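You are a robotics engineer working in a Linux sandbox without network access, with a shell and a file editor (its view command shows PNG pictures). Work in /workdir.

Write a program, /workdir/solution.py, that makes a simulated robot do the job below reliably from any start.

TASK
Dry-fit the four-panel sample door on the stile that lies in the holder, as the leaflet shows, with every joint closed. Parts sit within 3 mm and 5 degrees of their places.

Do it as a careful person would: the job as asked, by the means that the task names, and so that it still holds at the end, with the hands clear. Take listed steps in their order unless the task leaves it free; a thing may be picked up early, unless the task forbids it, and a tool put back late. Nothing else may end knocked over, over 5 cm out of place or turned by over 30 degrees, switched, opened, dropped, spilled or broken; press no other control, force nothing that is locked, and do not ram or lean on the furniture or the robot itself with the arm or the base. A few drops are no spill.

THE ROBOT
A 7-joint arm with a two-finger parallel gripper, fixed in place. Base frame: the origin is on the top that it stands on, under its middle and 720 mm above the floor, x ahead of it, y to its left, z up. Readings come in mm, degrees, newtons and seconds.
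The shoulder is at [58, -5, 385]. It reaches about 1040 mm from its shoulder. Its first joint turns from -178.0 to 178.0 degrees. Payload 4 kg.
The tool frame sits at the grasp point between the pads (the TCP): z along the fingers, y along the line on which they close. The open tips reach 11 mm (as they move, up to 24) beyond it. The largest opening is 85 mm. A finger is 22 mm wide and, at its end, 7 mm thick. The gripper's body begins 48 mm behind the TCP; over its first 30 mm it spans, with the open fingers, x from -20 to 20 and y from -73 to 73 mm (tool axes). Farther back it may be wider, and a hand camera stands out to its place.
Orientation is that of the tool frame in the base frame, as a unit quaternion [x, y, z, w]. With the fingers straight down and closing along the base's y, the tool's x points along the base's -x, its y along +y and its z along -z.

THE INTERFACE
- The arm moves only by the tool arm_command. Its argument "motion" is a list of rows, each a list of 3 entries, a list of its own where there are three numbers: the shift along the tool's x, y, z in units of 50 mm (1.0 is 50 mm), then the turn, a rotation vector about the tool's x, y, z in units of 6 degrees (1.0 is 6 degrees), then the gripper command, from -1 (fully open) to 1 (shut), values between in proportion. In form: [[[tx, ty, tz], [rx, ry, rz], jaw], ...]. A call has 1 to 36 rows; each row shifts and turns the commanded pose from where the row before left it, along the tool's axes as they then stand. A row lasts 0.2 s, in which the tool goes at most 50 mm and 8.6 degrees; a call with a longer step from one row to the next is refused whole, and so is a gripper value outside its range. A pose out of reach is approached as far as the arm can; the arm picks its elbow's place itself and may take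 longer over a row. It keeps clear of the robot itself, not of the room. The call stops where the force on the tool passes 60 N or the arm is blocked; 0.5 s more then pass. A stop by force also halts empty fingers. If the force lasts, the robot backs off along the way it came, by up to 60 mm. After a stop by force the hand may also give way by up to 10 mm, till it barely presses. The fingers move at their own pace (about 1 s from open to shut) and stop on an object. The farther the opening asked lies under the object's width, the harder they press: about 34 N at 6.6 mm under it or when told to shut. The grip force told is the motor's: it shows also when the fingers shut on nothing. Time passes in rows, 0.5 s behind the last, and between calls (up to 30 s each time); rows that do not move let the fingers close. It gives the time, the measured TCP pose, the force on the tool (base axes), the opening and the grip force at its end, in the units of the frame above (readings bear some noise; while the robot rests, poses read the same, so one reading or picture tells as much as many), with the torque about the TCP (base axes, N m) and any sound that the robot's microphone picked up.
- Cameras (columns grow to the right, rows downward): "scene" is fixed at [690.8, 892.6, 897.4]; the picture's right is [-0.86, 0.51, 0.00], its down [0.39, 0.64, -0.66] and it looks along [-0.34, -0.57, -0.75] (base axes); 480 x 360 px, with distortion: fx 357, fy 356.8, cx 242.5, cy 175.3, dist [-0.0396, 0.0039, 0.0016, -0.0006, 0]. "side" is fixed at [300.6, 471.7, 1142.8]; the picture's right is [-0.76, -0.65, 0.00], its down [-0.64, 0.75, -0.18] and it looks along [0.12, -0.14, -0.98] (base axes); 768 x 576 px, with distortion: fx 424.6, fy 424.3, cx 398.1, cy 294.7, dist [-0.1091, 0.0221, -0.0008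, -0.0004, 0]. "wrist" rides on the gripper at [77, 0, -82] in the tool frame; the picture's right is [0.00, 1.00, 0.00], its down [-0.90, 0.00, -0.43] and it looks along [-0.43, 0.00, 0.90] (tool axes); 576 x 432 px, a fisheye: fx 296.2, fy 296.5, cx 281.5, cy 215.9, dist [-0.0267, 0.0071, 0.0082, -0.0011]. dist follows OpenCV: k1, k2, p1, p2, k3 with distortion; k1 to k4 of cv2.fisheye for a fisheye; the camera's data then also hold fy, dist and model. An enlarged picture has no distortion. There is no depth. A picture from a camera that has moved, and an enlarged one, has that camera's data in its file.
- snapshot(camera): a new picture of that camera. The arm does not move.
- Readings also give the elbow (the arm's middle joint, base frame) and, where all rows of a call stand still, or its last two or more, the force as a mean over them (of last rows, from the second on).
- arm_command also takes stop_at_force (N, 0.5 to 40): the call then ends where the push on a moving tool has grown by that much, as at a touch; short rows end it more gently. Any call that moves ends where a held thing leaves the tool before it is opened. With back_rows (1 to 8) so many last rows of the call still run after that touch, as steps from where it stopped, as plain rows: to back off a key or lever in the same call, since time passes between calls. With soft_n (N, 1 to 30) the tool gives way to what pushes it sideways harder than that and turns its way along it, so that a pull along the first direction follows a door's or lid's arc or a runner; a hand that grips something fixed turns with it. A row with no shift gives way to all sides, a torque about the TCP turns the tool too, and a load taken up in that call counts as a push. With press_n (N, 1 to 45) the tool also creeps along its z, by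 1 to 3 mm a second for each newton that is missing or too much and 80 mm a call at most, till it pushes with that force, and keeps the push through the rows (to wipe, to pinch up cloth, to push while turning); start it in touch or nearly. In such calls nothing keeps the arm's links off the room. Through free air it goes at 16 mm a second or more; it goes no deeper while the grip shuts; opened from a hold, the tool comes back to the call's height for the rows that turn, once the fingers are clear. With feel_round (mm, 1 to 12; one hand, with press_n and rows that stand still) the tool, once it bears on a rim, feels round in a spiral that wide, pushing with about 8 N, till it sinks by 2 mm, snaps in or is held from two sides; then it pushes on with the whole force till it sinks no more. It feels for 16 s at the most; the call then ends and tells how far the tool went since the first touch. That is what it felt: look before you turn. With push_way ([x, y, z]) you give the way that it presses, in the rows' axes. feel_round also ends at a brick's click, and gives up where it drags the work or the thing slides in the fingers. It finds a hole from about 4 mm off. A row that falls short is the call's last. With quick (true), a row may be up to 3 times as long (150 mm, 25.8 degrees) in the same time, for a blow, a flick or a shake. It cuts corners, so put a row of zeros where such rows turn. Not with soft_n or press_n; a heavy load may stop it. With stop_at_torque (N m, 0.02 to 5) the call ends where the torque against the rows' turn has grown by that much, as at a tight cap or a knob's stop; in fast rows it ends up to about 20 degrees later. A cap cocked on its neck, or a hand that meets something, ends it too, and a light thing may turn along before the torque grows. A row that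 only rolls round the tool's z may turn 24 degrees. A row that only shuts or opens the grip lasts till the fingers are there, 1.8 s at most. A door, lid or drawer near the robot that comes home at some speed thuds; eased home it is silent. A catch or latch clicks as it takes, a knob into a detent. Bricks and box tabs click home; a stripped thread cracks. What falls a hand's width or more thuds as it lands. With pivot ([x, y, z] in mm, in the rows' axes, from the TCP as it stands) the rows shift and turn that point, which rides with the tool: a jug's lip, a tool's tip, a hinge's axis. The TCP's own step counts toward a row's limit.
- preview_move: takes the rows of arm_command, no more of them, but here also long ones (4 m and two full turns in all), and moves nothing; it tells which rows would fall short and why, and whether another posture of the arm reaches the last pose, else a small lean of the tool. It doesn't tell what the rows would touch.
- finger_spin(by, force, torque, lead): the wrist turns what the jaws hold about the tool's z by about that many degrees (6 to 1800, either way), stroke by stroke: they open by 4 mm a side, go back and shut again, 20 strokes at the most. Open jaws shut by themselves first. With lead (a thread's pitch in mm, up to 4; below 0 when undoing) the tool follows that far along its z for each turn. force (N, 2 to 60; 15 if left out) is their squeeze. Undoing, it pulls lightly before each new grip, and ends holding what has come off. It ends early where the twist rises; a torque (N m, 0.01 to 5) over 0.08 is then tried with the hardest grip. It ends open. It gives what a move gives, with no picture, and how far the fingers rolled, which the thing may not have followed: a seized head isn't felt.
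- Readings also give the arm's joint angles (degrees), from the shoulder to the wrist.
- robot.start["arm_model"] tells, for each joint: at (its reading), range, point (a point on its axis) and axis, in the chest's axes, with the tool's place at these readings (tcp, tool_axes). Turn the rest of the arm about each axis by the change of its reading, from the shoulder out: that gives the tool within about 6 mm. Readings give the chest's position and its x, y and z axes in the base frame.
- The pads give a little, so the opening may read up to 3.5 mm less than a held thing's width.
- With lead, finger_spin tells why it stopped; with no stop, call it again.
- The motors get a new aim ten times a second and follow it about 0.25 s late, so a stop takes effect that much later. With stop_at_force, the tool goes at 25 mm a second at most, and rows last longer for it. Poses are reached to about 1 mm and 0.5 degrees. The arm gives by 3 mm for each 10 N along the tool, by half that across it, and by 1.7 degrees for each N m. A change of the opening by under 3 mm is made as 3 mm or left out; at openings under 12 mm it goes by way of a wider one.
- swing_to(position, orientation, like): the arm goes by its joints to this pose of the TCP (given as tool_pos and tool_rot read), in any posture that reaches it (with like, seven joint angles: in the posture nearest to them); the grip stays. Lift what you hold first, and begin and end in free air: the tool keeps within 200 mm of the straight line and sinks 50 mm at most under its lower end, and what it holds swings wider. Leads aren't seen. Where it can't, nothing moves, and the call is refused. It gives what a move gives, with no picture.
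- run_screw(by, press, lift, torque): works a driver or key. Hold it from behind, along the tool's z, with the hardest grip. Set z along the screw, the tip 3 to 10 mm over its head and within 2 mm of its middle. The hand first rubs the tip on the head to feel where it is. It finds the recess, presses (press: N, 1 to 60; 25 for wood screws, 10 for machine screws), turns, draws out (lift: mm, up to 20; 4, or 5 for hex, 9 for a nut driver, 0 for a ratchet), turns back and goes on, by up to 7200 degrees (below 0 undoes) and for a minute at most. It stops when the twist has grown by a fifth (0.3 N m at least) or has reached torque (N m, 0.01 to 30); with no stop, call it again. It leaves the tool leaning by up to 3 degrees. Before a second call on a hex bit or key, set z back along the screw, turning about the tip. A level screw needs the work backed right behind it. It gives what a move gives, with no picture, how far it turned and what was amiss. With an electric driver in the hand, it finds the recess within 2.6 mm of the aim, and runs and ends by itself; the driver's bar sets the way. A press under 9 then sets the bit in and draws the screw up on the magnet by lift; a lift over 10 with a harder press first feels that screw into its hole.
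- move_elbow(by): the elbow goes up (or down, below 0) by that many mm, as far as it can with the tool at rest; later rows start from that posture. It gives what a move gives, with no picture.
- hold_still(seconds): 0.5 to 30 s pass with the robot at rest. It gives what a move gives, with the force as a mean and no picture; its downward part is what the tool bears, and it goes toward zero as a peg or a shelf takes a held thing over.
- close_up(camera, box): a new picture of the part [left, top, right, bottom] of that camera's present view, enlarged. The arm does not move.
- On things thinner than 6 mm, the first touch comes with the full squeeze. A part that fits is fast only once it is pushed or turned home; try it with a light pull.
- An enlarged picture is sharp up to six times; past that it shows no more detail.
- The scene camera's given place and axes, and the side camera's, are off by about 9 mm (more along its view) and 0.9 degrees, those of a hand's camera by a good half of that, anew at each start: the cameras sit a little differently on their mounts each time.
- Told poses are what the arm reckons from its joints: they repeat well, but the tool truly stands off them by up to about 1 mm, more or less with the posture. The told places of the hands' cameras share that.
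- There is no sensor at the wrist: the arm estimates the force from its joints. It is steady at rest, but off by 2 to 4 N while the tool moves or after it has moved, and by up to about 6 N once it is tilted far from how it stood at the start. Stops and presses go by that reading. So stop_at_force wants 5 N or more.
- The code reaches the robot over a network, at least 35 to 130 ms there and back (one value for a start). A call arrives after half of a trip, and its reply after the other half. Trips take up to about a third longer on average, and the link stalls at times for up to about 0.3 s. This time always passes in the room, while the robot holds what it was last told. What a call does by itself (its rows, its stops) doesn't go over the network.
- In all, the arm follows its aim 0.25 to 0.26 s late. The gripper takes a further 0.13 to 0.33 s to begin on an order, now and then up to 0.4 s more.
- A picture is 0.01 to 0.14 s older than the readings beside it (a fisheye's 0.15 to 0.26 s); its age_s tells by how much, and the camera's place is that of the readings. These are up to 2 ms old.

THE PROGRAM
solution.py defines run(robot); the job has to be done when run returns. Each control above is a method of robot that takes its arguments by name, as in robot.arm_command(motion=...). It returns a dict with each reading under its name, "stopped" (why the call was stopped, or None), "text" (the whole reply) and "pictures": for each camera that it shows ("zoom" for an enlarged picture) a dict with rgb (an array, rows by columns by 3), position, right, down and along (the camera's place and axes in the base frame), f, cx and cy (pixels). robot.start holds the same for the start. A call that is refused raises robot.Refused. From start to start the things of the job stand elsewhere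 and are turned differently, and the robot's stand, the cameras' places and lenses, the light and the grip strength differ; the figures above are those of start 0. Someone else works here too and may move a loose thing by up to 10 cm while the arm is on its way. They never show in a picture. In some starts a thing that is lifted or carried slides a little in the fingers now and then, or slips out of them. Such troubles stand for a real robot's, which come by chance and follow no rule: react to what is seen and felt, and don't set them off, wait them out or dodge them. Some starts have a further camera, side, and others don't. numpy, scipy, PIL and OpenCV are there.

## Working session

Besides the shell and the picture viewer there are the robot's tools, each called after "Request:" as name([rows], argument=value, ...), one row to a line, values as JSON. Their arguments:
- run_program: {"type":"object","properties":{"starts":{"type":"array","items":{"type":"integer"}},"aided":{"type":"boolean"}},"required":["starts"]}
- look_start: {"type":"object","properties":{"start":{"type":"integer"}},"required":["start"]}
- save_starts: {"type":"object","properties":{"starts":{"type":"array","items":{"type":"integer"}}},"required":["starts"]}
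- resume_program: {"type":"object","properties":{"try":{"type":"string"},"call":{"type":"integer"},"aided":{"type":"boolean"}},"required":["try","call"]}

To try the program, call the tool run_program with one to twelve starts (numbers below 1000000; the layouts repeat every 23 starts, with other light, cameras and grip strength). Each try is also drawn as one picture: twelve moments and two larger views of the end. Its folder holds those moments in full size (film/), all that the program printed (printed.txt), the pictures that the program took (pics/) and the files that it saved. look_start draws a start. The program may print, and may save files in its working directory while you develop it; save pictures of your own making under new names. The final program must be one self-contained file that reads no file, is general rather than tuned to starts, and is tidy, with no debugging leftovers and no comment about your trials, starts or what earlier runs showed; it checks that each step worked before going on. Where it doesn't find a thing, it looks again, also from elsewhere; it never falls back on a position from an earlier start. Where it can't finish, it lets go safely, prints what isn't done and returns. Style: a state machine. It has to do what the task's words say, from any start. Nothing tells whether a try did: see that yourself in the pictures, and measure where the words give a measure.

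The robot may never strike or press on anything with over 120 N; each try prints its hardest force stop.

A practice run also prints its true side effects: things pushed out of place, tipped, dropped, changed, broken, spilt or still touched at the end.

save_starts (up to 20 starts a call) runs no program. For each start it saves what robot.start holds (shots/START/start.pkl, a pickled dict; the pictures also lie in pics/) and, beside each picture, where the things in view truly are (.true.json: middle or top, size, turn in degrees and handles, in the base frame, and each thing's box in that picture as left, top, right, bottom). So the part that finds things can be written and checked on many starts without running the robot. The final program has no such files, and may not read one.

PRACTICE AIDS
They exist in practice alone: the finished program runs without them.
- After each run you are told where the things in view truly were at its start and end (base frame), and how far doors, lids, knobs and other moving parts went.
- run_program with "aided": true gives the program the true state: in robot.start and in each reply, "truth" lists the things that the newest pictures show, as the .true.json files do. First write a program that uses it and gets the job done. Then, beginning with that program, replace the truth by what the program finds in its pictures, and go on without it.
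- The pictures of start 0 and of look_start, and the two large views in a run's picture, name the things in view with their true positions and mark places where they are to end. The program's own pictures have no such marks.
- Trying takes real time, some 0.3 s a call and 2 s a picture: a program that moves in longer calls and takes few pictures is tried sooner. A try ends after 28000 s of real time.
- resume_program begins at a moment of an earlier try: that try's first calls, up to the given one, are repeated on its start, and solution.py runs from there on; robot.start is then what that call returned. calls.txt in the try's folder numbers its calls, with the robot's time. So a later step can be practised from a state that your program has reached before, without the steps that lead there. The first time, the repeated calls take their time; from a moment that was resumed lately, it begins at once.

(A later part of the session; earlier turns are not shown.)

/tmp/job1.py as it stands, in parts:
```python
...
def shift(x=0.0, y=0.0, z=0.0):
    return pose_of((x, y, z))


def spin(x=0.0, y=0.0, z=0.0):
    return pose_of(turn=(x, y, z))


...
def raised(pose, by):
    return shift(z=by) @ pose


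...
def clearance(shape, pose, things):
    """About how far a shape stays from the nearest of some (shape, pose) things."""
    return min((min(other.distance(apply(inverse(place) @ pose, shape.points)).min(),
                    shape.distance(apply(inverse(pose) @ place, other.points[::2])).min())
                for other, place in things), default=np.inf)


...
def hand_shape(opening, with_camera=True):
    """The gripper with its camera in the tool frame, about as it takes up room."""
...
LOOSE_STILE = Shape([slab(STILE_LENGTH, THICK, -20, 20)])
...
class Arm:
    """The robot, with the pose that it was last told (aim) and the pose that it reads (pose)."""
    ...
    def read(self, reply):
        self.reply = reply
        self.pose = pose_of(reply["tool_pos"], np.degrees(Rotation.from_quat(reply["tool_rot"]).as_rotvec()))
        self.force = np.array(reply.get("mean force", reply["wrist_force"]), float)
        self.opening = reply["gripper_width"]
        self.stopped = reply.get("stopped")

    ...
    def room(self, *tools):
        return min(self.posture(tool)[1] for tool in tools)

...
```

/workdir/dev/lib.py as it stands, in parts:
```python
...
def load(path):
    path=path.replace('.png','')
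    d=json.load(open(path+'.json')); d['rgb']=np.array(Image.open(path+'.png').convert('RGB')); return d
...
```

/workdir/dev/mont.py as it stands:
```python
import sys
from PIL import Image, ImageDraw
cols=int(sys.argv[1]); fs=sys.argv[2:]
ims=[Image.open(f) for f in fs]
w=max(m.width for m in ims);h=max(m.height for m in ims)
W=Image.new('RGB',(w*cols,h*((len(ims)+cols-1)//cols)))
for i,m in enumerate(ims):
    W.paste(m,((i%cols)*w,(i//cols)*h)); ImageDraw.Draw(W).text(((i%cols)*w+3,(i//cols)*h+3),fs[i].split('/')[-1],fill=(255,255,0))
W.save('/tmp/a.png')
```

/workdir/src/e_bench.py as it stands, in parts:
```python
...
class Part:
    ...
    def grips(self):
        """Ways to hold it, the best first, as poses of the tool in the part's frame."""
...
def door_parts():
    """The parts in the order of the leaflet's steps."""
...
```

Request:
run_program(starts=[1,2,3])

```text
start 1: the program ran to its end; ended at 923 s after 597 calls; force stops 0; side effects: pd panel long0 is still touched; picture: runs/015_start1/film.png
truly, at the start (base frame, mm): door stile middle [369.0, 289.0, 20.0], turned 91.0 degrees; wide door rail middle [181.0, -120.0, 104.0], turned 118.0 degrees; lock rail middle [357.0, -25.0, 104.0], turned 118.0 degrees; narrow door rail middle [269.0, -72.0, 104.0], turned 118.0 degrees; short raised panel middle [363.0, 677.0, 47.0], turned 113.0 degrees; short raised panel middle [253.0, 629.0, 47.0], turned 113.0 degrees; short muntin middle [423.0, 445.0, 15.0], turned 96.0 degrees; long raised panel middle [308.0, 653.0, 47.0], turned 113.0 degrees; long raised panel middle [198.0, 606.0, 47.0], turned 113.0 degrees; long muntin middle [431.0, 228.0, 15.0], turned 89.0 degrees; door stile middle [265.0, 270.0, 32.0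], turned 90.0 degrees; leaflet middle [-27.0, 541.0, 133.0], turned 93.0 degrees; panel stand middle [280.0, 641.0, 10.0], turned 113.0 degrees
truly, at the end (base frame, mm): door stile middle [369.0, 289.0, 20.0], turned 91.0 degrees; wide door rail middle [265.0, 101.0, 122.0], turned 90.0 degrees; lock rail middle [265.0, 256.0, 122.0], turned 90.0 degrees; narrow door rail middle [265.0, 451.0, 122.0], turned 89.0 degrees; short raised panel middle [265.0, 181.0, 164.0], turned -90.0 degrees; short raised panel middle [265.0, 181.0, 79.0], turned -90.0 degrees; short muntin middle [265.0, 181.0, 122.0], turned 90.0 degrees; long raised panel middle [265.0, 356.0, 257.0], turned 90.0 degrees; long raised panel middle [265.0, 356.0, 79.0], turned 90.0 degrees; long muntin middle [265.0, 355.0, 122.0], turned 90.0 degrees; door stile middle [265.0, 271.0, 32.0], turned 90.0 degrees; leaflet middle [-27.0, 541.0, 133.0], turned 93.0 degrees; panel stand middle [281.0, 641.0, 10.0], turned 113.0 degrees
1  94.03] [ 0.3 -1.   2.4] 0.0
      nudge [ 0.11  0.7  91.73] [ 0.3 -1.4  2.2] -0.2
      nudge [ 0.41  0.7  90.03] [ 0.1 -0.7  1.5] -0.8
      nudge [ 0.51  0.6  88.93] [ 0.8 -0.8  2. ] -0.2
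      nudge [-0.39  1.1  88.93] [ 0.7 -1.5  1.6] -0.5
      nudge [-0.39  1.1  88.93] [ 0.7 -1.5  1.5] -0.5
      nudge [-0.39  1.1  88.93] [ 0.7 -1.6  1.5] -0.0
      nudge [ 0.31  0.7  88.33] [-0.1 -1.3  2.1] 0.6
      nudge [-0.    0.81 88.14] [ 0.2 -1.3  1.9] 0.3
      nudge [-0.08  1.11 85.62] [ 0.3 -1.5  2.6] 1.1
      nudge [-0.18  0.8  83.22] [ 1.1 -1.9  2.2] 0.4
      nudge [ 0.02  0.8  77.52] [ 0.4 -2.   1.8] -0.2
      nudge [ 0.02  0.69 71.22] [ 0.4 -2.4  3.2] 1.1
      nudge [ 0.02  0.79 69.62] [ 0.4 -1.9  1.2] -1.1
      nudge [ 0.22  0.79 68.02] [ 1.2 -2.7  2.1] -0.1
      nudge [ 0.32  0.79 65.42] [ 0.3 -3.   1.6] -0.5
      nudge [-0.13  1.19 63.76] [ 0.2 -2.5  3.6] 1.8
      nudge [ 0.63  0.89 61.99] [ 0.7 -3.3  5.1] 3.0
      nudge [-0.17  0.78 60.99] [ 1.  -2.8  4.9] 2.8
BLOCKED at [-0.17  0.78 60.99  0.19 -0.5   0.09]
== CARRY long panel (step 5) 893.1
   fit [ 0.11  0.01  0.14  0.02 -1.38  0.02] sup [0.99 0.89 0.97 0.86 0.95 0.85] seen [  3. 184.   6. 136.  15.  53.] score 0.91 #90
   in hand [-0.07 -1.5   0.29  0.26 -7.11 -0.02]
   fit [-0.34  0.06 -0.55  0.4  -0.09  0.32] sup [0.9  0.9  0.91 0.87 0.83 0.95] seen [48. 78. 65. 55. 24. 31.] score 0.92 #91
   fit [-0.58 -1.14 -0.35 -0.13 -0.04 -0.25] sup [0.94 0.81 0.78 0.76 0.92 0.95] seen [49. 49. 38. 36. 26. 25.] score 0.9 #92
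   rail tops [[0.36, -0.59, -15.0], [0.39, -0.79, 180.0]]
== INSERT long panel (step 5) 899.7
   square 0 [-0.35  0.6  95.55  0.04  0.08  0.04]
      nudge [ 0.25 -0.7  93.05] [ 1.3 -2.2  2.1] 0.0
      nudge [-0.15 -0.6  91.26] [ 1.  -1.9  2.2] 0.1
      nudge [-0.05 -0.6  88.85] [ 0.1 -2.   3.4] 1.2
      nudge [-0.25 -0.4  86.95] [ 0.1 -3.   1.5] -0.7
      nudge [ 0.05 -0.81 84.16] [ 0.1 -3.2  1.8] -0.4
      nudge [ 0.05 -0.81 83.76] [ 0.  -3.2  1.9] -0.2
      nudge [ 0.15 -1.01 77.86] [-1.1 -2.9  2. ] 0.2
      nudge [-0.05 -0.72 71.56] [-0.4 -1.8  1.2] -0.7
      nudge [ 0.15 -0.92 69.56] [-0.7 -1.5  0.7] -1.1
      nudge [-0.05 -1.02 67.36] [-0.3 -2.3  0.9] -0.9
      nudge [-0.05 -0.82 65.86] [-0.3 -2.1  1. ] -0.1
      nudge [-0.15 -1.02 64.76] [-0.5 -2.5  1.4] 0.4
      nudge [ 0.5  -1.02 63.38] [-0.2 -2.7  3. ] 2.0
      nudge [ 0.6  -0.82 62.28] [ 0.2 -3.4  5.2] 4.1
BLOCKED at [ 0.6  -0.82 62.28  0.05 -0.25 -0.04]
== CARRY long panel (step 5) 923.3
too many

start 2: the program ran to its end; ended at 434 s after 246 calls; force stops 0; side effects: none; picture: runs/015_start2/film.png
truly, at the start (base frame, mm): door stile middle [365.0, -146.0, 20.0], turned 47.0 degrees; wide door rail middle [-55.0, -218.0, 104.0], turned 53.0 degrees; lock rail middle [105.0, -338.0, 104.0], turned 53.0 degrees; narrow door rail middle [25.0, -278.0, 104.0], turned 53.0 degrees; short raised panel middle [684.0, 148.0, 47.0], turned 61.0 degrees; short raised panel middle [579.0, 206.0, 47.0], turned 61.0 degrees; short muntin middle [537.0, -76.0, 15.0], turned 43.0 degrees; long raised panel middle [631.0, 177.0, 47.0], turned 61.0 degrees; long raised panel middle [526.0, 235.0, 47.0], turned 61.0 degrees; long muntin middle [341.0, -262.0, 15.0],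 turned 49.0 degrees; door stile middle [308.0, -67.0, 32.0], turned 45.0 degrees
truly, at the end (base frame, mm): door stile middle [365.0, -146.0, 20.0], turned 47.0 degrees; wide door rail middle [187.0, -188.0, 122.0], turned 45.0 degrees; lock rail middle [297.0, -79.0, 122.0], turned 45.0 degrees; narrow door rail middle [434.0, 59.0, 122.0], turned 45.0 degrees; short raised panel middle [684.0, 148.0, 47.0], turned 61.0 degrees; short raised panel middle [243.0, -132.0, 79.0], turned -135.0 degrees; short muntin middle [537.0, -76.0, 15.0], turned 43.0 degrees; long raised panel middle [367.0, -8.0, 79.0], turned -135.0 degrees; long raised panel middle [526.0, 235.0, 47.0], turned 61.0 degrees; long muntin middle [341.0, -262.0, 15.0], turned 49.0 degrees; door stile middle [307.0, -68.0, 32.0], turned 45.0 degrees; panel stand middle [605.0, 192.0, 10.0], turned 61.0 degrees
 panel (step 3) 362.4
   square 3 [ -0.17  -0.02 180.39   0.     0.05   0.24]
      nudge [ -0.09  -0.08 178.09] [ 0.2 -0.2 -0.5] 0.0
      nudge [  0.12  -0.44 175.79] [ 0.2 -0.4  0.2] 0.6
      nudge [  0.19  -0.36 173.49] [ 0.3 -0.4  0.6] 0.8
      nudge [  0.19  -0.36 173.49] [ 0.3 -0.4  0.7] 0.6
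      nudge [ -0.31   0.55 173.39] [-0.2 -0.3  0.3] -0.1
      nudge [  0.19  -0.08 173.49] [ 0.4 -0.2  0.3] -0.0
      nudge [  0.19  -0.22 170.99] [ 0.3 -0.2  0.4] 0.2
      nudge [ -0.17   0.13 168.39] [ 0.3 -0.3  0.4] -0.0
      nudge [ -0.45   0.13 162.69] [-0.3 -0.2  0.6] 0.2
      nudge [ -0.03  -0.01 156.39] [-0.4 -0.8  1. ] 0.6
      nudge [ -0.1    0.07 154.29] [ 0. -1.  1.] 0.6
      nudge [ -0.17  -0.15 152.09] [ 0.2 -1.   0.5] -0.1
      nudge [ -0.17   0.14 150.29] [ 0.4 -0.9  0.2] -0.4
      nudge [ -0.17  -0.   149.09] [ 0.8 -0.9  0.3] -0.3
      nudge [ -0.31  -0.   146.89] [ 0.9 -1.   0.3] -0.2
      nudge [  0.04   0.21 144.39] [ 1.  -1.   0.4] 0.2
   fit [ 0.03  0.04 -0.08 -0.09  0.03 -0.04] sup [0.42 0.89 0.75 0.87 0.46 0.88] seen [  4. 140.  11. 113.   4.  51.] score 0.88 #39
   in hand [1.49 0.15 1.45 0.34 0.02 0.02]
      nudge [  0.13  -0.01 136.41] [ 0.6 -0.8  0.9] 0.6
      nudge [  0.48   0.2  128.51] [ 0.8 -0.6  0.7] 0.4
      nudge [  0.34   0.35 120.21] [ 0.8 -0.4  0.8] 0.4
      nudge [ -0.37   0.21 112.51] [ 0.6 -0.4  1.5] 0.8
      nudge [ -0.02   0.42 104.41] [0.4 0.4 1.5] 0.7
      nudge [-0.3   0.14 96.31] [ 0.4 -0.9  1.1] 0.2
      nudge [ 0.34 -0.06 88.11] [ 1.  -1.1  0.9] -0.2
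      nudge [ 0.06 -0.06 80.11] [ 0.8 -0.7  0.7] -0.4
      nudge [ 0.27  0.01 72.31] [ 0.9 -0.3  1.3] 0.2
      nudge [ 0.12  0.44 64.61] [0.8 0.3 0.8] -0.3
      nudge [-0.23  0.79 56.51] [ 0.8 -0.1  0.2] -0.7
      nudge [ 0.66 -0.02 48.46] [ 0.8 -0.6  0. ] -0.8
      nudge [ 0.13  0.02 40.41] [ 0.7 -1.1 -0.3] -1.0
      nudge [ 0.2   0.1  32.41] [ 0.9 -1.3 -0.1] -0.3
      nudge [-0.09  0.24 24.21] [ 0.4 -1.4  0.6] 0.6
      nudge [ 0.19  0.53 16.81] [ 0.1 -0.5  0.6] 0.6
      nudge [0.26 0.6  8.11] [ 0.4 -1.1  1. ] 1.0
      nudge [-0.16  0.46  6.31] [ 0.2 -1.8  1.2] 0.6
seated at [-0.02  0.75  1.41 -0.09  0.08  0.2 ] [ 0.2 -1.4  0.9]
== RELEASE long panel (step 3) 421.0
== INSPECT long panel (step 3) 425.0
   fit [-0.71 -0.2   0.34  0.14  0.11  0.01] sup [0.69 0.92 0.92 0.88 0.9  0.9 ] seen [ 19. 199. 205. 143.  72.  76.] score 0.9 #40
== CHOOSE long panel (step 3) 433.8
== APPROACH short muntin (step 4) 433.8
trouble no grip is within reach

start 3: the program ran to its end; ended at 353 s after 214 calls; force stops 0; side effects: pd rail bottom is still touched; picture: runs/015_start3/film.png
truly, at the start (base frame, mm): door stile middle [349.0, 273.0, 20.0], turned 91.0 degrees; wide door rail middle [186.0, -90.0, 104.0], turned 84.0 degrees; lock rail middle [385.0, -110.0, 104.0], turned 84.0 degrees; narrow door rail middle [285.0, -100.0, 104.0], turned 84.0 degrees; short raised panel middle [372.0, 652.0, 47.0], turned 104.0 degrees; short raised panel middle [255.0, 623.0, 47.0], turned 104.0 degrees; short muntin middle [413.0, 388.0, 15.0], turned 92.0 degrees; long raised panel middle [313.0, 638.0, 47.0], turned 104.0 degrees; long raised panel middle [197.0, 608.0, 47.0], turned 104.0 degrees; long muntin middle [422.0, 146.0, 15.0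], turned 89.0 degrees; door stile middle [265.0, 270.0, 32.0], turned 90.0 degrees; rail block middle [285.0, -100.0, 17.0], turned 84.0 degrees
truly, at the end (base frame, mm): door stile middle [349.0, 273.0, 20.0], turned 91.0 degrees; wide door rail middle [268.0, 98.0, 152.0], turned 90.0 degrees; lock rail middle [265.0, 254.0, 122.0], turned 90.0 degrees; narrow door rail middle [265.0, 449.0, 122.0], turned 90.0 degrees; short raised panel middle [372.0, 652.0, 47.0], turned 104.0 degrees; short raised panel middle [255.0, 623.0, 47.0], turned 104.0 degrees; short muntin middle [413.0, 388.0, 15.0], turned 92.0 degrees; long raised panel middle [313.0, 638.0, 47.0], turned 104.0 degrees; long raised panel middle [197.0, 608.0, 47.0], turned 104.0 degrees; long muntin middle [422.0, 146.0, 15.0], turned 89.0 degrees; door stile middle [265.0, 269.0, 32.0], turned 90.0 degrees; rail block middle [285.0, -100.0, 17.0], turned 84.0 degrees
 [ 0.81  0.21 17.76] [-1.8  4.2 -0.5] 1.6
      nudge [ 0.81  0.21 17.66] [-1.8  4.2 -0.6] 1.5
      nudge [ 0.75  0.11 17.59] [-2.1  5.5  0.3] 2.5
      nudge [ 0.75  0.11 17.49] [-2.   5.5  0.1] 2.2
      nudge [ 0.46  0.12 17.61] [-1.3  5.3 -0.4] 1.7
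      nudge [ 0.46  0.12 17.51] [-1.1  5.1 -0.8] -0.1
      nudge [ 0.44 -0.39 17.03] [-0.9  6.  -0.8] -0.2
      nudge [ 0.23  0.13 17.14] [-1.5  7.4 -0.4] 0.2
      nudge [ 0.23  0.13 17.04] [-1.5  7.4 -0.7] -0.1
      nudge [ 0.36 -0.39 14.17] [-1.6  7.7  0.5] 1.2
      nudge [ 0.06 -0.6  12.57] [-1.7  9.4  1.8] 2.5
      nudge [ 0.06 -0.6  11.27] [-1.5  9.6  1.3] 2.0
BLOCKED at [ 0.06 -0.6  11.27  0.04 -1.76  0.03]
== CARRY wide rail (step 2) 314.8
   fit [-0.09 -1.3  -0.5  -1.15  0.02  0.29] sup [0.67 0.55 0.58 0.61 0.68 0.34] seen [82. 93. 37. 68. 31. 23.] score 0.58 #30
   in hand [ 1.85 -0.41 -9.38  0.78 -0.    0.5 ]
   fit [ 0.66  0.24 -0.04  0.01 -0.    0.13] sup [1. 1. 1. 1. 1. 1.] seen [25. 74. 76. 55. 40. 40.] score 1.0 #31
== INSERT wide rail (step 2) 319.2
   square 0 [-0.14 -0.   31.62 -0.06  0.14  0.3 ]
      nudge [-0.34  0.1  30.22] [-0.2  0.9 -2.2] 0.0
      nudge [ 0.36  0.79 28.32] [-1.2  1.7 -1.9] 0.3
      nudge [-0.24  0.79 26.02] [ 0.2  2.2 -1.5] 0.5
      nudge [-0.24  1.08 23.72] [-0.1  1.2 -1.8] 0.1
      nudge [-0.15  0.99 23.51] [-0.   1.1  4.9] 6.7
      nudge [-0.36  0.9  23.41] [-0.1  1.1  8. ] 9.8
BLOCKED at [-0.36  0.9  23.41  0.05  0.36  0.35]
== CARRY wide rail (step 2) 330.8
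   fit [ 0.64  1.83  0.33  1.77 -0.59 -0.1 ] sup [0.98 0.93 0.77 0.87 0.96 0.93] seen [ 80. 100.  54.  73.  31.  24.] score 0.93 #32
   in hand [ 2.47  1.42 -9.03  2.55 -0.58  0.4 ]
   fit [ 0.74  0.17 -0.01  0.01 -0.    0.12] sup [1. 1. 1. 1. 1. 1.] seen [ 25.  95. 106.  63.  59.  54.] score 1.0 #33
== INSERT wide rail (step 2) 335.1
   square 0 [ 0.05  0.38 32.1   0.18  0.06  0.09]
      nudge [-0.25 -0.42 30.  ] [-0.9  1.1 -1.1] 0.0
      nudge [-0.25 -0.63 27.6 ] [ 0.1  1.4 -0.5] 0.6
      nudge [-0.35 -0.83 26.1 ] [-0.3  0.7 -0.5] 0.3
      nudge [-0.35 -0.83 25.8 ] [-0.5  0.9 -0.5] 0.0
      nudge [ 0.75 -0.83 25.5 ] [-0.5  1.7 -1.5] -1.0
      nudge [-0.35 -0.53 25.1 ] [-0.4  1.3 -2.8] -2.3
      nudge [-0.25 -0.43 25.1 ] [-0.4  1.4 -2.8] -2.3
      nudge [-0.05 -1.14 24.6 ] [-0.1  1.3 -2.2] -0.7
      nudge [-0.17 -1.24 23.5 ] [-1.2  2.4  2.7] 4.9
      nudge [-0.17 -1.34 23.5 ] [-1.5  2.1  6. ] 8.3
BLOCKED at [-0.17 -1.34 23.5   0.18  0.17  0.12]
== CARRY wide rail (step 2) 352.4
too many
```

```bash
cd /workdir; for s in 1 2 3; do echo "--- $s"; grep -E "^(== (APPROACH|END)|BLOCKED|seated|trouble|too many|mount|plan|   rail tops)" runs/015_start$s/printed.txt | cut -c1-170; done
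```

```text
--- 1
mount [ 1.56 -1.56  2.32  0.32  0.28  0.43] door [265.02 269.89  31.95   0.05   0.03  89.97] 9.855425578664159
== APPROACH lock rail (step 2) 59.0
plan rank 0 drop 0 room 22
seated at [ 0.22 -0.05  0.91 -0.16 -0.16  0.02] [ 0.1 -0.9  1.4]
== APPROACH narrow rail (step 2) 127.8
plan rank 0 drop 0 room 26
seated at [-0.26 -0.1   1.16 -0.    0.21 -0.18] [-0.8 -3.6  8.6]
== APPROACH wide rail (step 2) 175.1
plan rank 0 drop 0 room 7
seated at [-0.57  0.28  0.95 -0.09 -0.04 -0.09] [ 1.3 -1.8  1.8]
== APPROACH short panel (step 3) 222.8
plan rank 0 drop 21 room 15
   rail tops [[2.02, 0.32, -170.0], [2.13, 0.32, -15.0]]
BLOCKED at [ -0.14   0.02 172.59   0.19  -0.03   0.07]
   rail tops [[2.14, 0.37, -170.0], [2.24, 0.56, -15.0]]
seated at [-0.28 -0.47 20.4  -0.05  0.08  0.1 ] [-0.56 -1.35  1.87]
== APPROACH long panel (step 3) 342.6
plan rank 2 drop 0 room 22
   rail tops [[0.47, -0.87, -15.0], [0.56, -0.8, 180.0]]
seated at [-0.4  -0.44  0.59 -0.36 -0.41 -0.1 ] [ 2.2 -1.8  2.5]
== APPROACH short muntin (step 4) 436.3
plan rank 0 drop 0 room 17
   rail tops [[0.57, -1.03, -170.0], [0.29, -0.83, -15.0]]
seated at [ 0.04 -0.54 -0.09  0.1   0.22 -0.03] [ 0.2 -1.   4. ]
== APPROACH long muntin (step 4) 519.9
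plan rank 0 drop 0 room 41
   rail tops [[0.79, -0.89, -15.0], [0.55, -1.45, 180.0]]
BLOCKED at [ -0.07   0.34 110.38  -0.02  -0.19  -0.  ]
   rail tops [[0.87, -0.8, -15.0], [0.17, -1.38, 180.0]]
seated at [-1.58 -0.19 -0.18 -0.05 -0.07 -0.03] [ 0.3 -1.6  2.5]
== APPROACH short panel (step 5) 622.2
plan rank 6 drop 0 room 13
   rail tops [[2.43, 0.8, -170.0], [1.64, 1.04, -15.0]]
seated at [-0.2  -0.58  0.58 -0.07 -0.42 -0.22] [-0.5 -0.4  3.4]
== APPROACH long panel (step 5) 711.1
plan rank 4 drop 0 room 19
   rail tops [[0.15, -0.65, -15.0], [0.85, -0.6, 180.0]]
BLOCKED at [-0.68  0.17 59.62  0.12 -0.41 -0.06]
   rail tops [[0.45, -0.44, -15.0], [1.17, -0.68, 180.0]]
BLOCKED at [ 0.14  0.38 60.72 -0.03 -0.49  0.22]
   rail tops [[0.53, -0.41, -15.0], [0.34, -0.67, 180.0]]
BLOCKED at [ 2.14  0.06 59.86  0.18 -2.55  0.11]
   rail tops [[0.53, -0.65, -15.0], [0.76, -0.68, 180.0]]
BLOCKED at [-0.52 -0.17 68.34  0.   -0.01  0.06]
   rail tops [[0.63, -0.57, -15.0], [0.64, -0.91, 180.0]]
BLOCKED at [-0.17  0.78 60.99  0.19 -0.5   0.09]
   rail tops [[0.36, -0.59, -15.0], [0.39, -0.79, 180.0]]
BLOCKED at [ 0.6  -0.82 62.28  0.05 -0.25 -0.04]
too many
--- 2
mount [  4.17   0.35 -10.69   0.34  -0.09   0.16] door [306.56 -67.85  31.79   0.02   0.01  44.83] 2.197473840935869
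== APPROACH lock rail (step 2) 64.8
plan rank 0 drop 0 room 22
seated at [ 0.19 -0.67 -0.13 -0.08 -0.46 -0.06] [-0.3 -1.1  2.4]
== APPROACH narrow rail (step 2) 126.5
plan rank 0 drop 0 room 28
seated at [ 1.42 -0.8  -0.37  0.18 -0.21  0.01] [-0.9  1.7  8.9]
== APPROACH wide rail (step 2) 178.3
plan rank 0 drop 0 room 30
seated at [ 1.04 -0.75  0.54  0.01 -1.07  0.04] [ 0.4 -0.1  1.4]
== APPROACH short panel (step 3) 235.7
plan rank 2 drop 30 room 2
   rail tops [[-0.59, 0.06, -170.0], [-1.01, 0.11, -15.0]]
seated at [-0.56  0.26 29.42 -0.28  0.49  0.05] [0.5  0.38 0.38]
== APPROACH long panel (step 3) 328.1
plan rank 0 drop 0 room 10
   rail tops [[-0.2, 0.71, -15.0], [-1.01, 0.47, 180.0]]
seated at [-0.02  0.75  1.41 -0.09  0.08  0.2 ] [ 0.2 -1.4  0.9]
== APPROACH short muntin (step 4) 433.8
trouble no grip is within reach
--- 3
mount [ 2.67  0.86  0.23  0.56  0.21 -0.11] door [264.75 268.83  31.83   0.09   0.11  89.99] 5.090991556849275
== APPROACH lock rail (step 2) 63.5
plan rank 0 drop 0 room 16
seated at [ 0.57 -0.86 -0.21 -0.06 -0.4  -0.05] [-1.4  0.9  0.9]
== APPROACH narrow rail (step 2) 128.6
plan rank 0 drop 0 room 22
seated at [ 0.88  0.2  -0.43  0.05 -0.04  0.03] [-1.1  2.   7.5]
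== APPROACH wide rail (step 2) 192.7
plan rank 0 drop 0 room 24
BLOCKED at [-0.2  -0.68 25.2   0.18  0.22 -0.13]
BLOCKED at [ 0.59  0.17 12.56  0.21 -0.99 -0.24]
BLOCKED at [ 0.53 -0.63 24.31 -0.19  0.03  0.23]
BLOCKED at [ 0.06 -0.6  11.27  0.04 -1.76  0.03]
BLOCKED at [-0.36  0.9  23.41  0.05  0.36  0.35]
BLOCKED at [-0.17 -1.34 23.5   0.18  0.17  0.12]
too many
```

```bash
cd /workdir; f=runs/015_start3/printed.txt; grep -v nudge $f | sed -n '3,9p' | cut -c1-190; grep -v nudge runs/015_start1/printed.txt | sed -n '3,9p' | cut -c1-190;  awk '/APPROACH wide/{p=1} p' $f | grep -v nudge | cut -c1-170 | head -40;  awk '/APPROACH wide/{p=1} p' $f | grep  nudge | head -40
```

```text
   fit [ 4.3  -3.56  1.19  0.79  0.24 -0.04] sup [1.   0.98 0.99 0.98 0.99 0.98] seen [ 16. 128. 109.  93.  66.  82.] score 0.98 #1
   fit [-1.17 -0.27  1.02 -0.    0.33 -0.18] sup [1. 1. 1. 1. 1. 1.] seen [ 14. 131.  29. 126.  16.  79.] score 1.0 #2
   fit [-5.01 -5.2   1.82 -0.19  0.35 -0.16] sup [0.86 1.   1.   1.   1.   1.  ] seen [ 16. 120. 101.  89.  63.  71.] score 0.98 #3
   fit [-3.28 -2.72 -0.15  0.26  0.44 -0.09] sup [1.   0.93 0.99 0.94 0.99 0.92] seen [ 14. 172.  25. 153.  23. 112.] score 0.93 #4
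   fit [ 2.7  -1.71 -0.39  0.73  0.42 -0.12] sup [1.   0.97 0.98 0.99 0.97 0.95] seen [ 23. 121. 128.  56.  87.  87.] score 0.97 #5
   fit [ 2.   -7.13  0.86  0.73 -0.14 -0.09] sup [0.28 0.91 0.89 0.92 0.83 0.86] seen [ 23. 142.  48. 118.  39.  83.] score 0.81 #6
mount [ 2.67  0.86  0.23  0.56  0.21 -0.11] door [264.75 268.83  31.83   0.09   0.11  89.99] 5.090991556849275
   fit [ 1.6  -4.9   3.24 -0.01 -0.12  0.43] sup [1.   0.99 1.   0.99 1.   0.99] seen [ 17. 122. 103.  87.  64.  79.] score 0.99 #1
   fit [-4.37 -2.46  2.95  0.03  0.13  0.41] sup [1. 1. 1. 1. 1. 1.] seen [ 14. 124.  35. 120.  13.  77.] score 1.0 #2
   fit [-6.83 -8.7   1.48 -1.61  0.35  0.34] sup [0.79 0.98 0.99 0.98 0.98 0.98] seen [ 16. 132. 103.  98.  65.  76.] score 0.96 #3
   fit [-5.57 -2.06  2.15  0.63  0.55  0.32] sup [1.   0.95 0.99 0.95 0.99 0.94] seen [ 14. 176.  28. 153.  25. 112.] score 0.94 #4
   fit [ 0.41 -3.05  5.53  0.45 -0.49  0.02] sup [1.   0.97 0.98 0.99 0.98 0.96] seen [ 22. 128. 135.  59.  92.  92.] score 0.97 #5
   fit [-0.52 -5.17  2.82  1.04 -0.19  0.32] sup [0.51 0.98 0.93 0.98 0.87 0.96] seen [ 12. 146.  47. 123.  38.  83.] score 0.94 #6
mount [ 1.56 -1.56  2.32  0.32  0.28  0.43] door [265.02 269.89  31.95   0.05   0.03  89.97] 9.855425578664159
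== APPROACH wide rail (step 2) 192.7
plan rank 0 drop 0 room 24
   fit [ 0.47  0.89 -1.06 -0.11 -0.19 -0.46] sup [0.97 0.98 0.99 0.98 0.94 0.98] seen [117.  66.  61.  60.  47.  22.] score 0.98 #19
== GRASP wide rail (step 2) 199.4
   fit [ 0.06  0.18  0.08  0.   -0.01  0.1 ] sup [0.99 0.87 0.81 0.82 0.98 0.88] seen [114.  66.  60.  55.  45.  22.] score 0.94 #20
opening 60.0 force [-0.01  1.25 -0.49] off [ 0.13  0.   -0.85 -0.07 -0.14 -0.16]
   fit [-0.02 -5.49  1.77 -0.91  0.23  0.15] sup [0.44 0.62 0.94 0.71 0.31 0.61] seen [75. 77. 22. 30. 26. 22.] score 0.57 #21
   in hand [-0.04 -5.12  1.09 -1.05  0.25 -0.03]
== CARRY wide rail (step 2) 208.7
   fit [ 0.3   1.06 -5.72  2.44 -0.33 -0.14] sup [0.55 0.64 0.73 0.6  0.54 0.69] seen [77. 95. 29. 67. 27. 23.] score 0.57 #22
   in hand [ 0.24 -4.17 -4.65  1.38 -0.09 -0.17]
   fit [ 0.72  0.39 -0.09  0.01 -0.01  0.16] sup [1. 1. 1. 1. 1. 1.] seen [26. 83. 93. 59. 50. 46.] score 1.0 #23
== INSERT wide rail (step 2) 214.8
   square 0 [-0.29  0.62 32.48  0.32 -0.01 -0.18]
BLOCKED at [-0.2  -0.68 25.2   0.18  0.22 -0.13]
== CARRY wide rail (step 2) 224.8
   fit [ 0.58  1.96 -2.11  1.88 -0.43 -0.42] sup [0.51 0.72 0.38 0.77 0.51 0.73] seen [77. 88. 44. 52. 30. 22.] score 0.56 #24
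   in hand [ 0.82 -2.16 -6.71  3.26 -0.51 -0.6 ]
   fit [ 0.79  0.52 -0.1  -0.   -0.01  0.16] sup [1. 1. 1. 1. 1. 1.] seen [25. 88. 96. 61. 54. 51.] score 1.0 #25
== INSERT wide rail (step 2) 229.1
   square 0 [ 0.2   0.02 32.96 -0.04 -0.01  0.09]
BLOCKED at [ 0.59  0.17 12.56  0.21 -0.99 -0.24]
== CARRY wide rail (step 2) 265.4
   fit [-0.27 -0.67 -1.36 -2.25  0.86  0.62] sup [0.5  0.75 0.6  0.81 0.51 0.64] seen [82. 96. 38. 71. 31. 23.] score 0.59 #26
   in hand [ 0.55 -2.75 -8.11  1.01  0.34  0.04]
   fit [ 0.6   0.42  0.    0.01 -0.    0.1 ] sup [1. 1. 1. 1. 1. 1.] seen [22. 71. 72. 54. 44. 39.] score 1.0 #27
== INSERT wide rail (step 2) 269.7
   square 0 [-0.08 -0.71 31.41 -0.19 -0.11  0.32]
BLOCKED at [ 0.53 -0.63 24.31 -0.19  0.03  0.23]
== CARRY wide rail (step 2) 281.1
   fit [ 1.39  3.61 -0.78  0.91 -0.35  0.17] sup [1.   0.95 0.72 0.9  0.99 0.98] seen [85. 97. 56. 73. 32. 25.] score 0.93 #28
   in hand [ 1.94  0.88 -8.84  1.93 -0.01  0.21]
   fit [ 0.87  0.24 -0.11 -0.   -0.    0.14] sup [1. 1. 1. 1. 1. 1.] seen [ 25.  95. 106.  63.  59.  54.] score 1.0 #29
== INSERT wide rail (step 2) 285.4
   square 0 [ 0.08 -0.17 32.03 -0.07  0.15 -0.12]
BLOCKED at [ 0.06 -0.6  11.27  0.04 -1.76  0.03]
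== CARRY wide rail (step 2) 314.8
   fit [-0.09 -1.3  -0.5  -1.15  0.02  0.29] sup [0.67 0.55 0.58 0.61 0.68 0.34] seen [82. 93. 37. 68. 31. 23.] score 0.58 #30
   in hand [ 1.85 -0.41 -9.38  0.78 -0.    0.5 ]
   fit [ 0.66  0.24 -0.04  0.01 -0.    0.13] sup [1. 1. 1. 1. 1. 1.] seen [25. 74. 76. 55. 40. 40.] score 1.0 #31
      nudge [-0.19  0.51 29.68] [-0.6  1.1 -1.2] 0.0
      nudge [-0.09  0.21 27.78] [ 0.4  1.3 -1.3] -0.0
      nudge [-0.09 -0.3  25.59] [ 0.   1.4 -1.2] 0.1
      nudge [-0.2  -0.91 25.3 ] [-0.3  2.   4.6] 5.9
      nudge [-0.2  -0.68 25.2 ] [0.4 0.6 8.9] 10.1
      nudge [ 0.3   0.02 29.36] [-1.1  1.  -1.7] 0.0
      nudge [ 0.3   0.01 27.06] [-0.5  1.5 -1.6] 0.2
      nudge [-0.1  -1.09 25.86] [-0.6  2.5 -1.4] 0.2
      nudge [-0.6   0.21 25.66] [-0.   1.8 -0.3] 1.3
      nudge [ 0.4  -0.09 25.26] [-1.2  1.8 -1.5] 0.0
      nudge [ 0.4  -0.09 25.26] [-1.2  1.7 -1.5] 0.0
      nudge [-0.5   0.21 24.96] [-1.3  2.  -1.2] 0.2
      nudge [-0.5   0.21 24.96] [-1.3  2.  -1.2] 0.3
      nudge [ 0.2   0.21 24.76] [-0.9  1.  -1.2] 0.0
      nudge [ 0.53  0.1  22.26] [-1.6  1.1 -1.3] -0.1
      nudge [ 0.25  0.47 20.05] [-1.1  1.6 -0.5] 0.7
      nudge [ 0.46 -0.23 18.35] [-1.6  1.7 -0.8] 0.4
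      nudge [ 0.57  0.47 17.15] [-0.7  2.5  0.5] 1.7
      nudge [ 0.35 -0.22 17.24] [-1.5  2.4  0. ] 0.8
      nudge [ 0.35 -0.22 17.14] [-1.5  2.4 -0.4] 0.1
      nudge [ 0.56 -0.13 17.06] [-1.1  3.2 -1. ] -0.5
      nudge [ 0.56 -0.13 16.96] [-1.   3.2 -1.2] -0.8
      nudge [ 0.67 -0.11 16.68] [-0.7  3.6  1.7] 2.1
      nudge [ 0.67 -0.11 16.48] [-0.6  3.6  1.1] 1.5
      nudge [ 0.48 -0.13 16.37] [-1.8  4.6 -0.7] -0.3
      nudge [ 0.48 -0.21 16.28] [-1.6  4.4 -1.7] -1.0
      nudge [ 0.48 -0.01 13.98] [-1.2  4.9  2.2] 3.2
      nudge [ 0.59  0.17 12.56] [-0.4  4.6  3.1] 4.0
      nudge [ 1.12 -1.11 30.41] [ 0.1  1.  -1. ] 0.0
      nudge [ 0.72  0.08 28.21] [-0.1  1.5 -1.1] -0.2
      nudge [ 0.72 -0.02 26.51] [ 0.4  1.3 -1.4] -0.4
      nudge [ 0.72 -0.13 25.11] [-0.5  1.3 -2. ] -0.9
      nudge [ 0.74 -0.43 24.41] [-0.6  2.1  3. ] 4.3
      nudge [ 0.53 -0.63 24.31] [-0.8  2.1  5.1] 6.4
      nudge [-0.82  0.04 29.93] [-0.1  1.2 -1.2] 0.0
      nudge [-0.82 -0.28 27.73] [-0.8  1.1 -1.2] 0.1
      nudge [-0.62 -0.17 25.93] [-0.6  0.9 -2.6] -1.4
      nudge [-0.62 -0.17 23.53] [-0.4  1.6 -2.1] -0.9
      nudge [ 0.11  0.03 21.94] [-1.3  2.7  0.3] 1.9
      nudge [ 0.71  0.42 19.95] [-1.5  2.5 -2.4] -0.8
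```

```bash
cd /workdir; python3 dev/mont.py 3 runs/015_start3/fit0{20,21,22,28}.jpg runs/015_start1/fit003.jpg runs/015_start3/fit006.jpg
```

```text
(no output)
```

View /tmp/a.png

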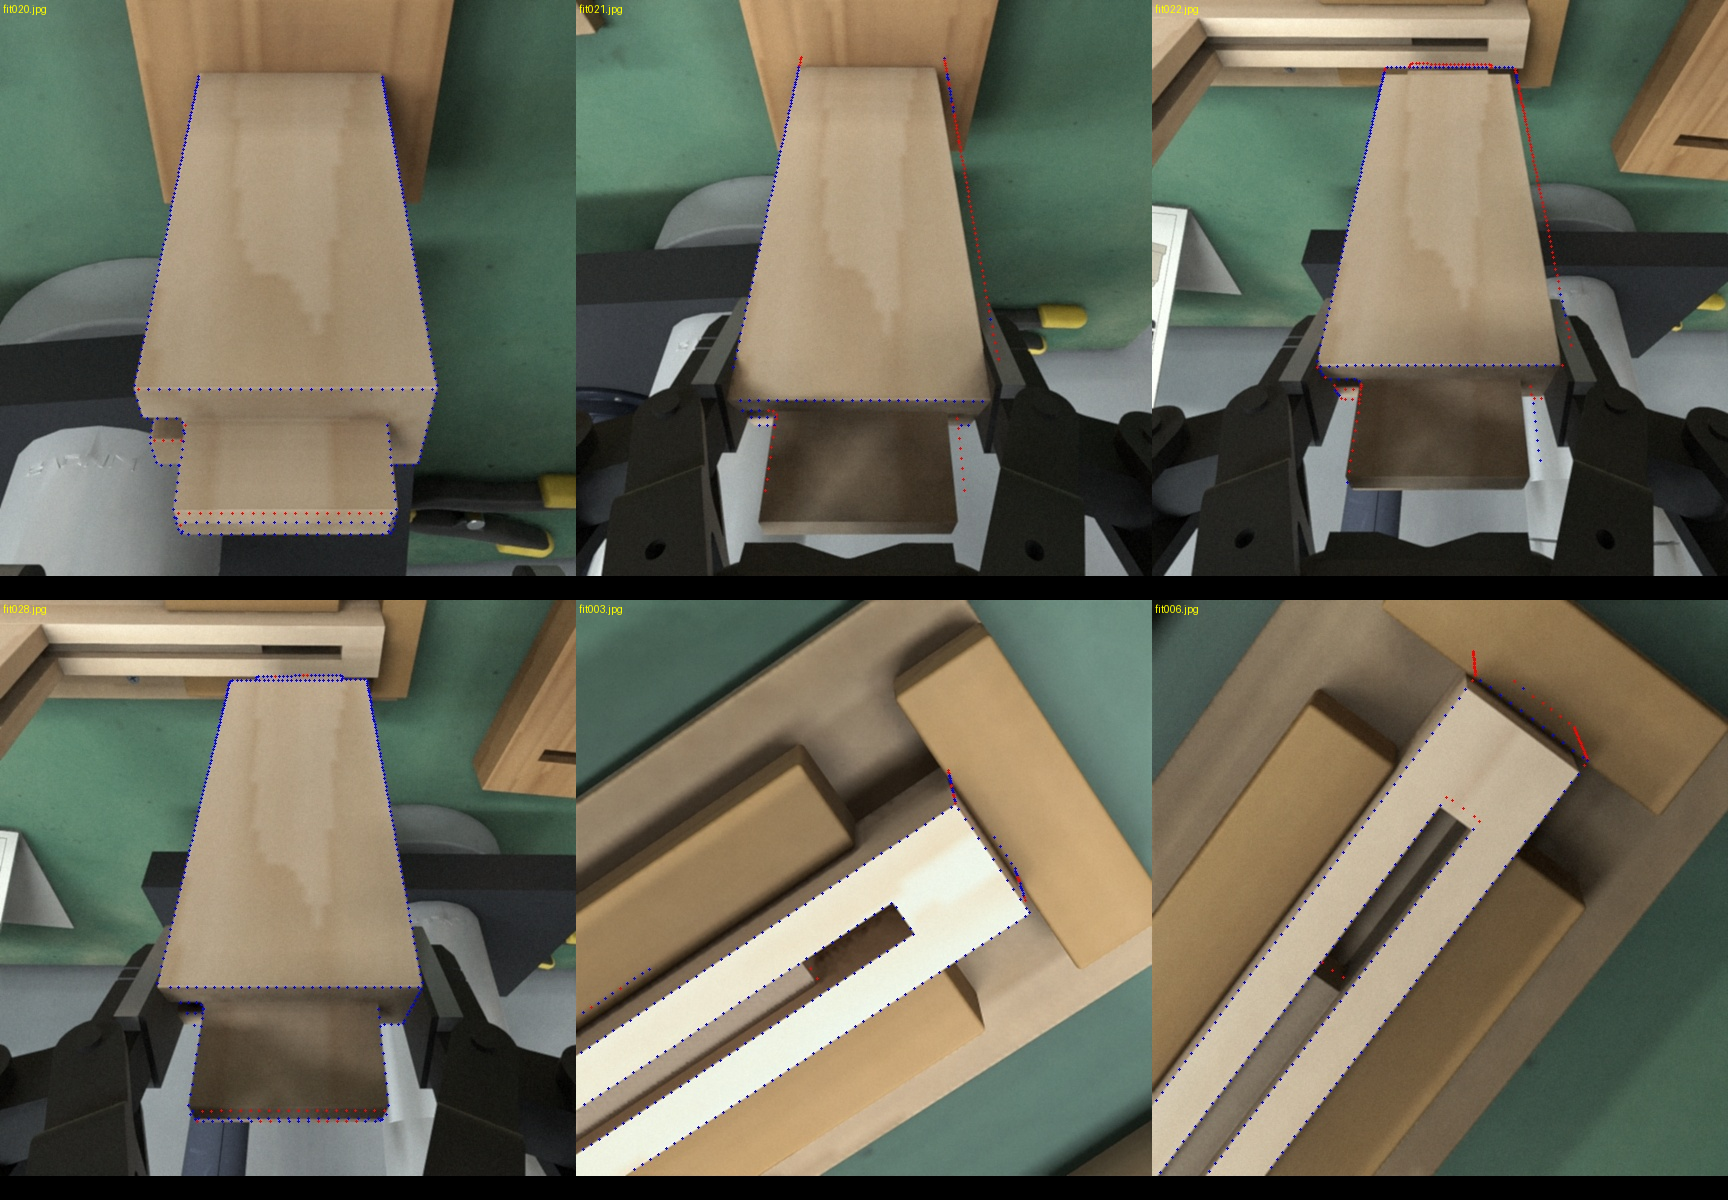

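```bash
cd /workdir; f=runs/015_start1/printed.txt; awk '/APPROACH long panel \(step 5/{p=1} p' $f | grep -v nudge | cut -c1-150 | head -32; python3 dev/mont.py 3 runs/015_start1/fit0{70,71,72,73,76,90}.jpg; cat > /tmp/t.py <<'E'
exec(open('/workdir/dev/lib.py').read())
class R: pass
r=R(); r.start=pickle.load(open('/workdir/shots/2/start.pkl','rb')); arm=Arm(r)
D=shift(308,-67,32)@spin(z=45); P=door_parts(); m=P[5]
rails=[(p.shape,D@p.seat) for p in P[:5]]
pose=shift(537,-76,15)@spin(z=43)
for g in m.grips():
    print([round(x,1) for x in (arm.room(pose@g),clearance(hand_shape(42),pose@g,rails+[(LOOSE_STILE,shift(365,-146,20)@spin(z=47))]),arm.room(D@m.seat@g),arm.room(raised(D@m.seat@g,60)),clearance(hand_shape(42),D@m.seat@g,rails))])
E
python3 /tmp/t.py
```

```text
== APPROACH long panel (step 5) 711.1
plan rank 4 drop 0 room 19
   fit [-1.83  0.64 -1.58  0.98 -0.07  0.07] sup [1.   0.9  0.99 0.85 0.98 0.88] seen [  6. 343.   6. 235.   4. 107.] score 0.91 #71
== GRASP long panel (step 5) 718.5
   fit [-0.34 -0.11 -0.87  0.08 -0.08 -0.  ] sup [1.   0.92 1.   0.89 0.99 0.89] seen [  5. 322.   4. 225.   4. 102.] score 0.93 #72
opening 16.0 force [ 1.17 -3.1   1.98] off [ 0.31  0.6  -0.39 -0.26  0.03  0.14]
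   fit [-0.67 -2.09  0.31  0.92  0.52  0.  ] sup [1.   0.9  0.97 0.87 0.89 0.87] seen [  3. 219.   5. 162.  28.  58.] score 0.91 #73
   in hand [-0.83 -1.38 -0.17  1.12  0.56  0.22]
== CARRY long panel (step 5) 727.8
   fit [-0.05 -0.03  0.12 -0.02  0.37  0.03] sup [1.   0.87 0.96 0.83 0.89 0.86] seen [  3. 220.   5. 162.  23.  58.] score 0.89 #74
   in hand [-0.88 -1.41 -0.05  1.1   0.93  0.25]
   fit [-0.51  0.07 -0.64  0.45 -0.12  0.13] sup [0.97 0.9  0.9  0.87 0.97 0.95] seen [51. 79. 66. 56. 28. 31.] score 0.94 #75
   fit [-0.02 -0.31 -0.16  0.33 -0.11  0.12] sup [0.94 0.92 0.92 0.89 0.93 0.98] seen [56. 58. 49. 41. 30. 26.] score 0.93 #76
   rail tops [[0.15, -0.65, -15.0], [0.85, -0.6, 180.0]]
== INSERT long panel (step 5) 737.9
   square 0 [ 0.78 -0.5  95.37  0.13 -0.07 -0.14]
BLOCKED at [-0.68  0.17 59.62  0.12 -0.41 -0.06]
== CARRY long panel (step 5) 763.9
   fit [ 0.08 -0.14  0.64 -0.75 -1.73 -0.14] sup [0.98 0.88 0.97 0.85 0.93 0.85] seen [  3. 211.   5. 156.  53.  57.] score 0.9 #77
   in hand [-0.78 -1.55  0.58  0.35 -0.8   0.1 ]
   fit [-0.25  0.24 -0.44  0.42 -0.09  0.19] sup [0.95 0.9  0.9  0.86 0.93 0.94] seen [50. 77. 65. 56. 27. 30.] score 0.93 #78
   fit [-0.1  -0.37 -0.3   0.34  0.17  0.04] sup [0.92 0.92 0.92 0.89 0.9  0.98] seen [56. 57. 49. 40. 29. 25.] score 0.92 #79
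   rail tops [[0.45, -0.44, -15.0], [1.17, -0.68, 180.0]]
== INSERT long panel (step 5) 770.6
   square 0 [-0.37  0.21 96.06 -0.02  0.    0.14]
BLOCKED at [ 0.14  0.38 60.72 -0.03 -0.49  0.22]
== CARRY long panel (step 5) 796.7
   fit [ 0.18 -0.   -0.16 -0.14 -1.78 -0.08] sup [0.99 0.9  0.98 0.87 0.94 0.86] seen [  3. 205.   5. 151.  61.  56.] score 0.91 #80
   in hand [-0.61 -1.55  0.42  0.22 -2.57  0.01]
   fit [-0.18  0.31 -0.54  0.45 -0.08  0.26] sup [0.96 0.9  0.9  0.87 0.96 0.95] seen [52. 77. 65. 55. 27. 29.] score 0.94 #81
   fit [-0.52 -0.39 -0.35  0.33 -0.12 -0.27] sup [0.92 0.91 0.92 0.88 0.95 0.96] seen [54. 57. 48. 40. 28. 26.] score 0.91 #82
   rail tops [[0.53, -0.41, -15.0], [0.34, -0.67, 180.0]]
[71.0, np.float64(18.5), -3.7, 7.0, np.float64(5.0)]
[47.0, np.float64(18.5), -3.7, 7.0, np.float64(5.0)]
[72.2, np.float64(17.9), -5.4, 4.9, np.float64(-4.5)]
[32.4, np.float64(18.8), 3.1, 12.6, np.float64(-4.1)]
[39.9, np.float64(14.4), -1.7, 6.7, np.float64(-12.4)]
[25.5, np.float64(17.6), 11.3, 21.1, np.float64(-11.3)]
[12.5, np.float64(10.8), -4.0, 12.0, np.float64(-14.0)]
[22.1, np.float64(15.0), 5.2, 16.2, np.float64(-14.0)]
```

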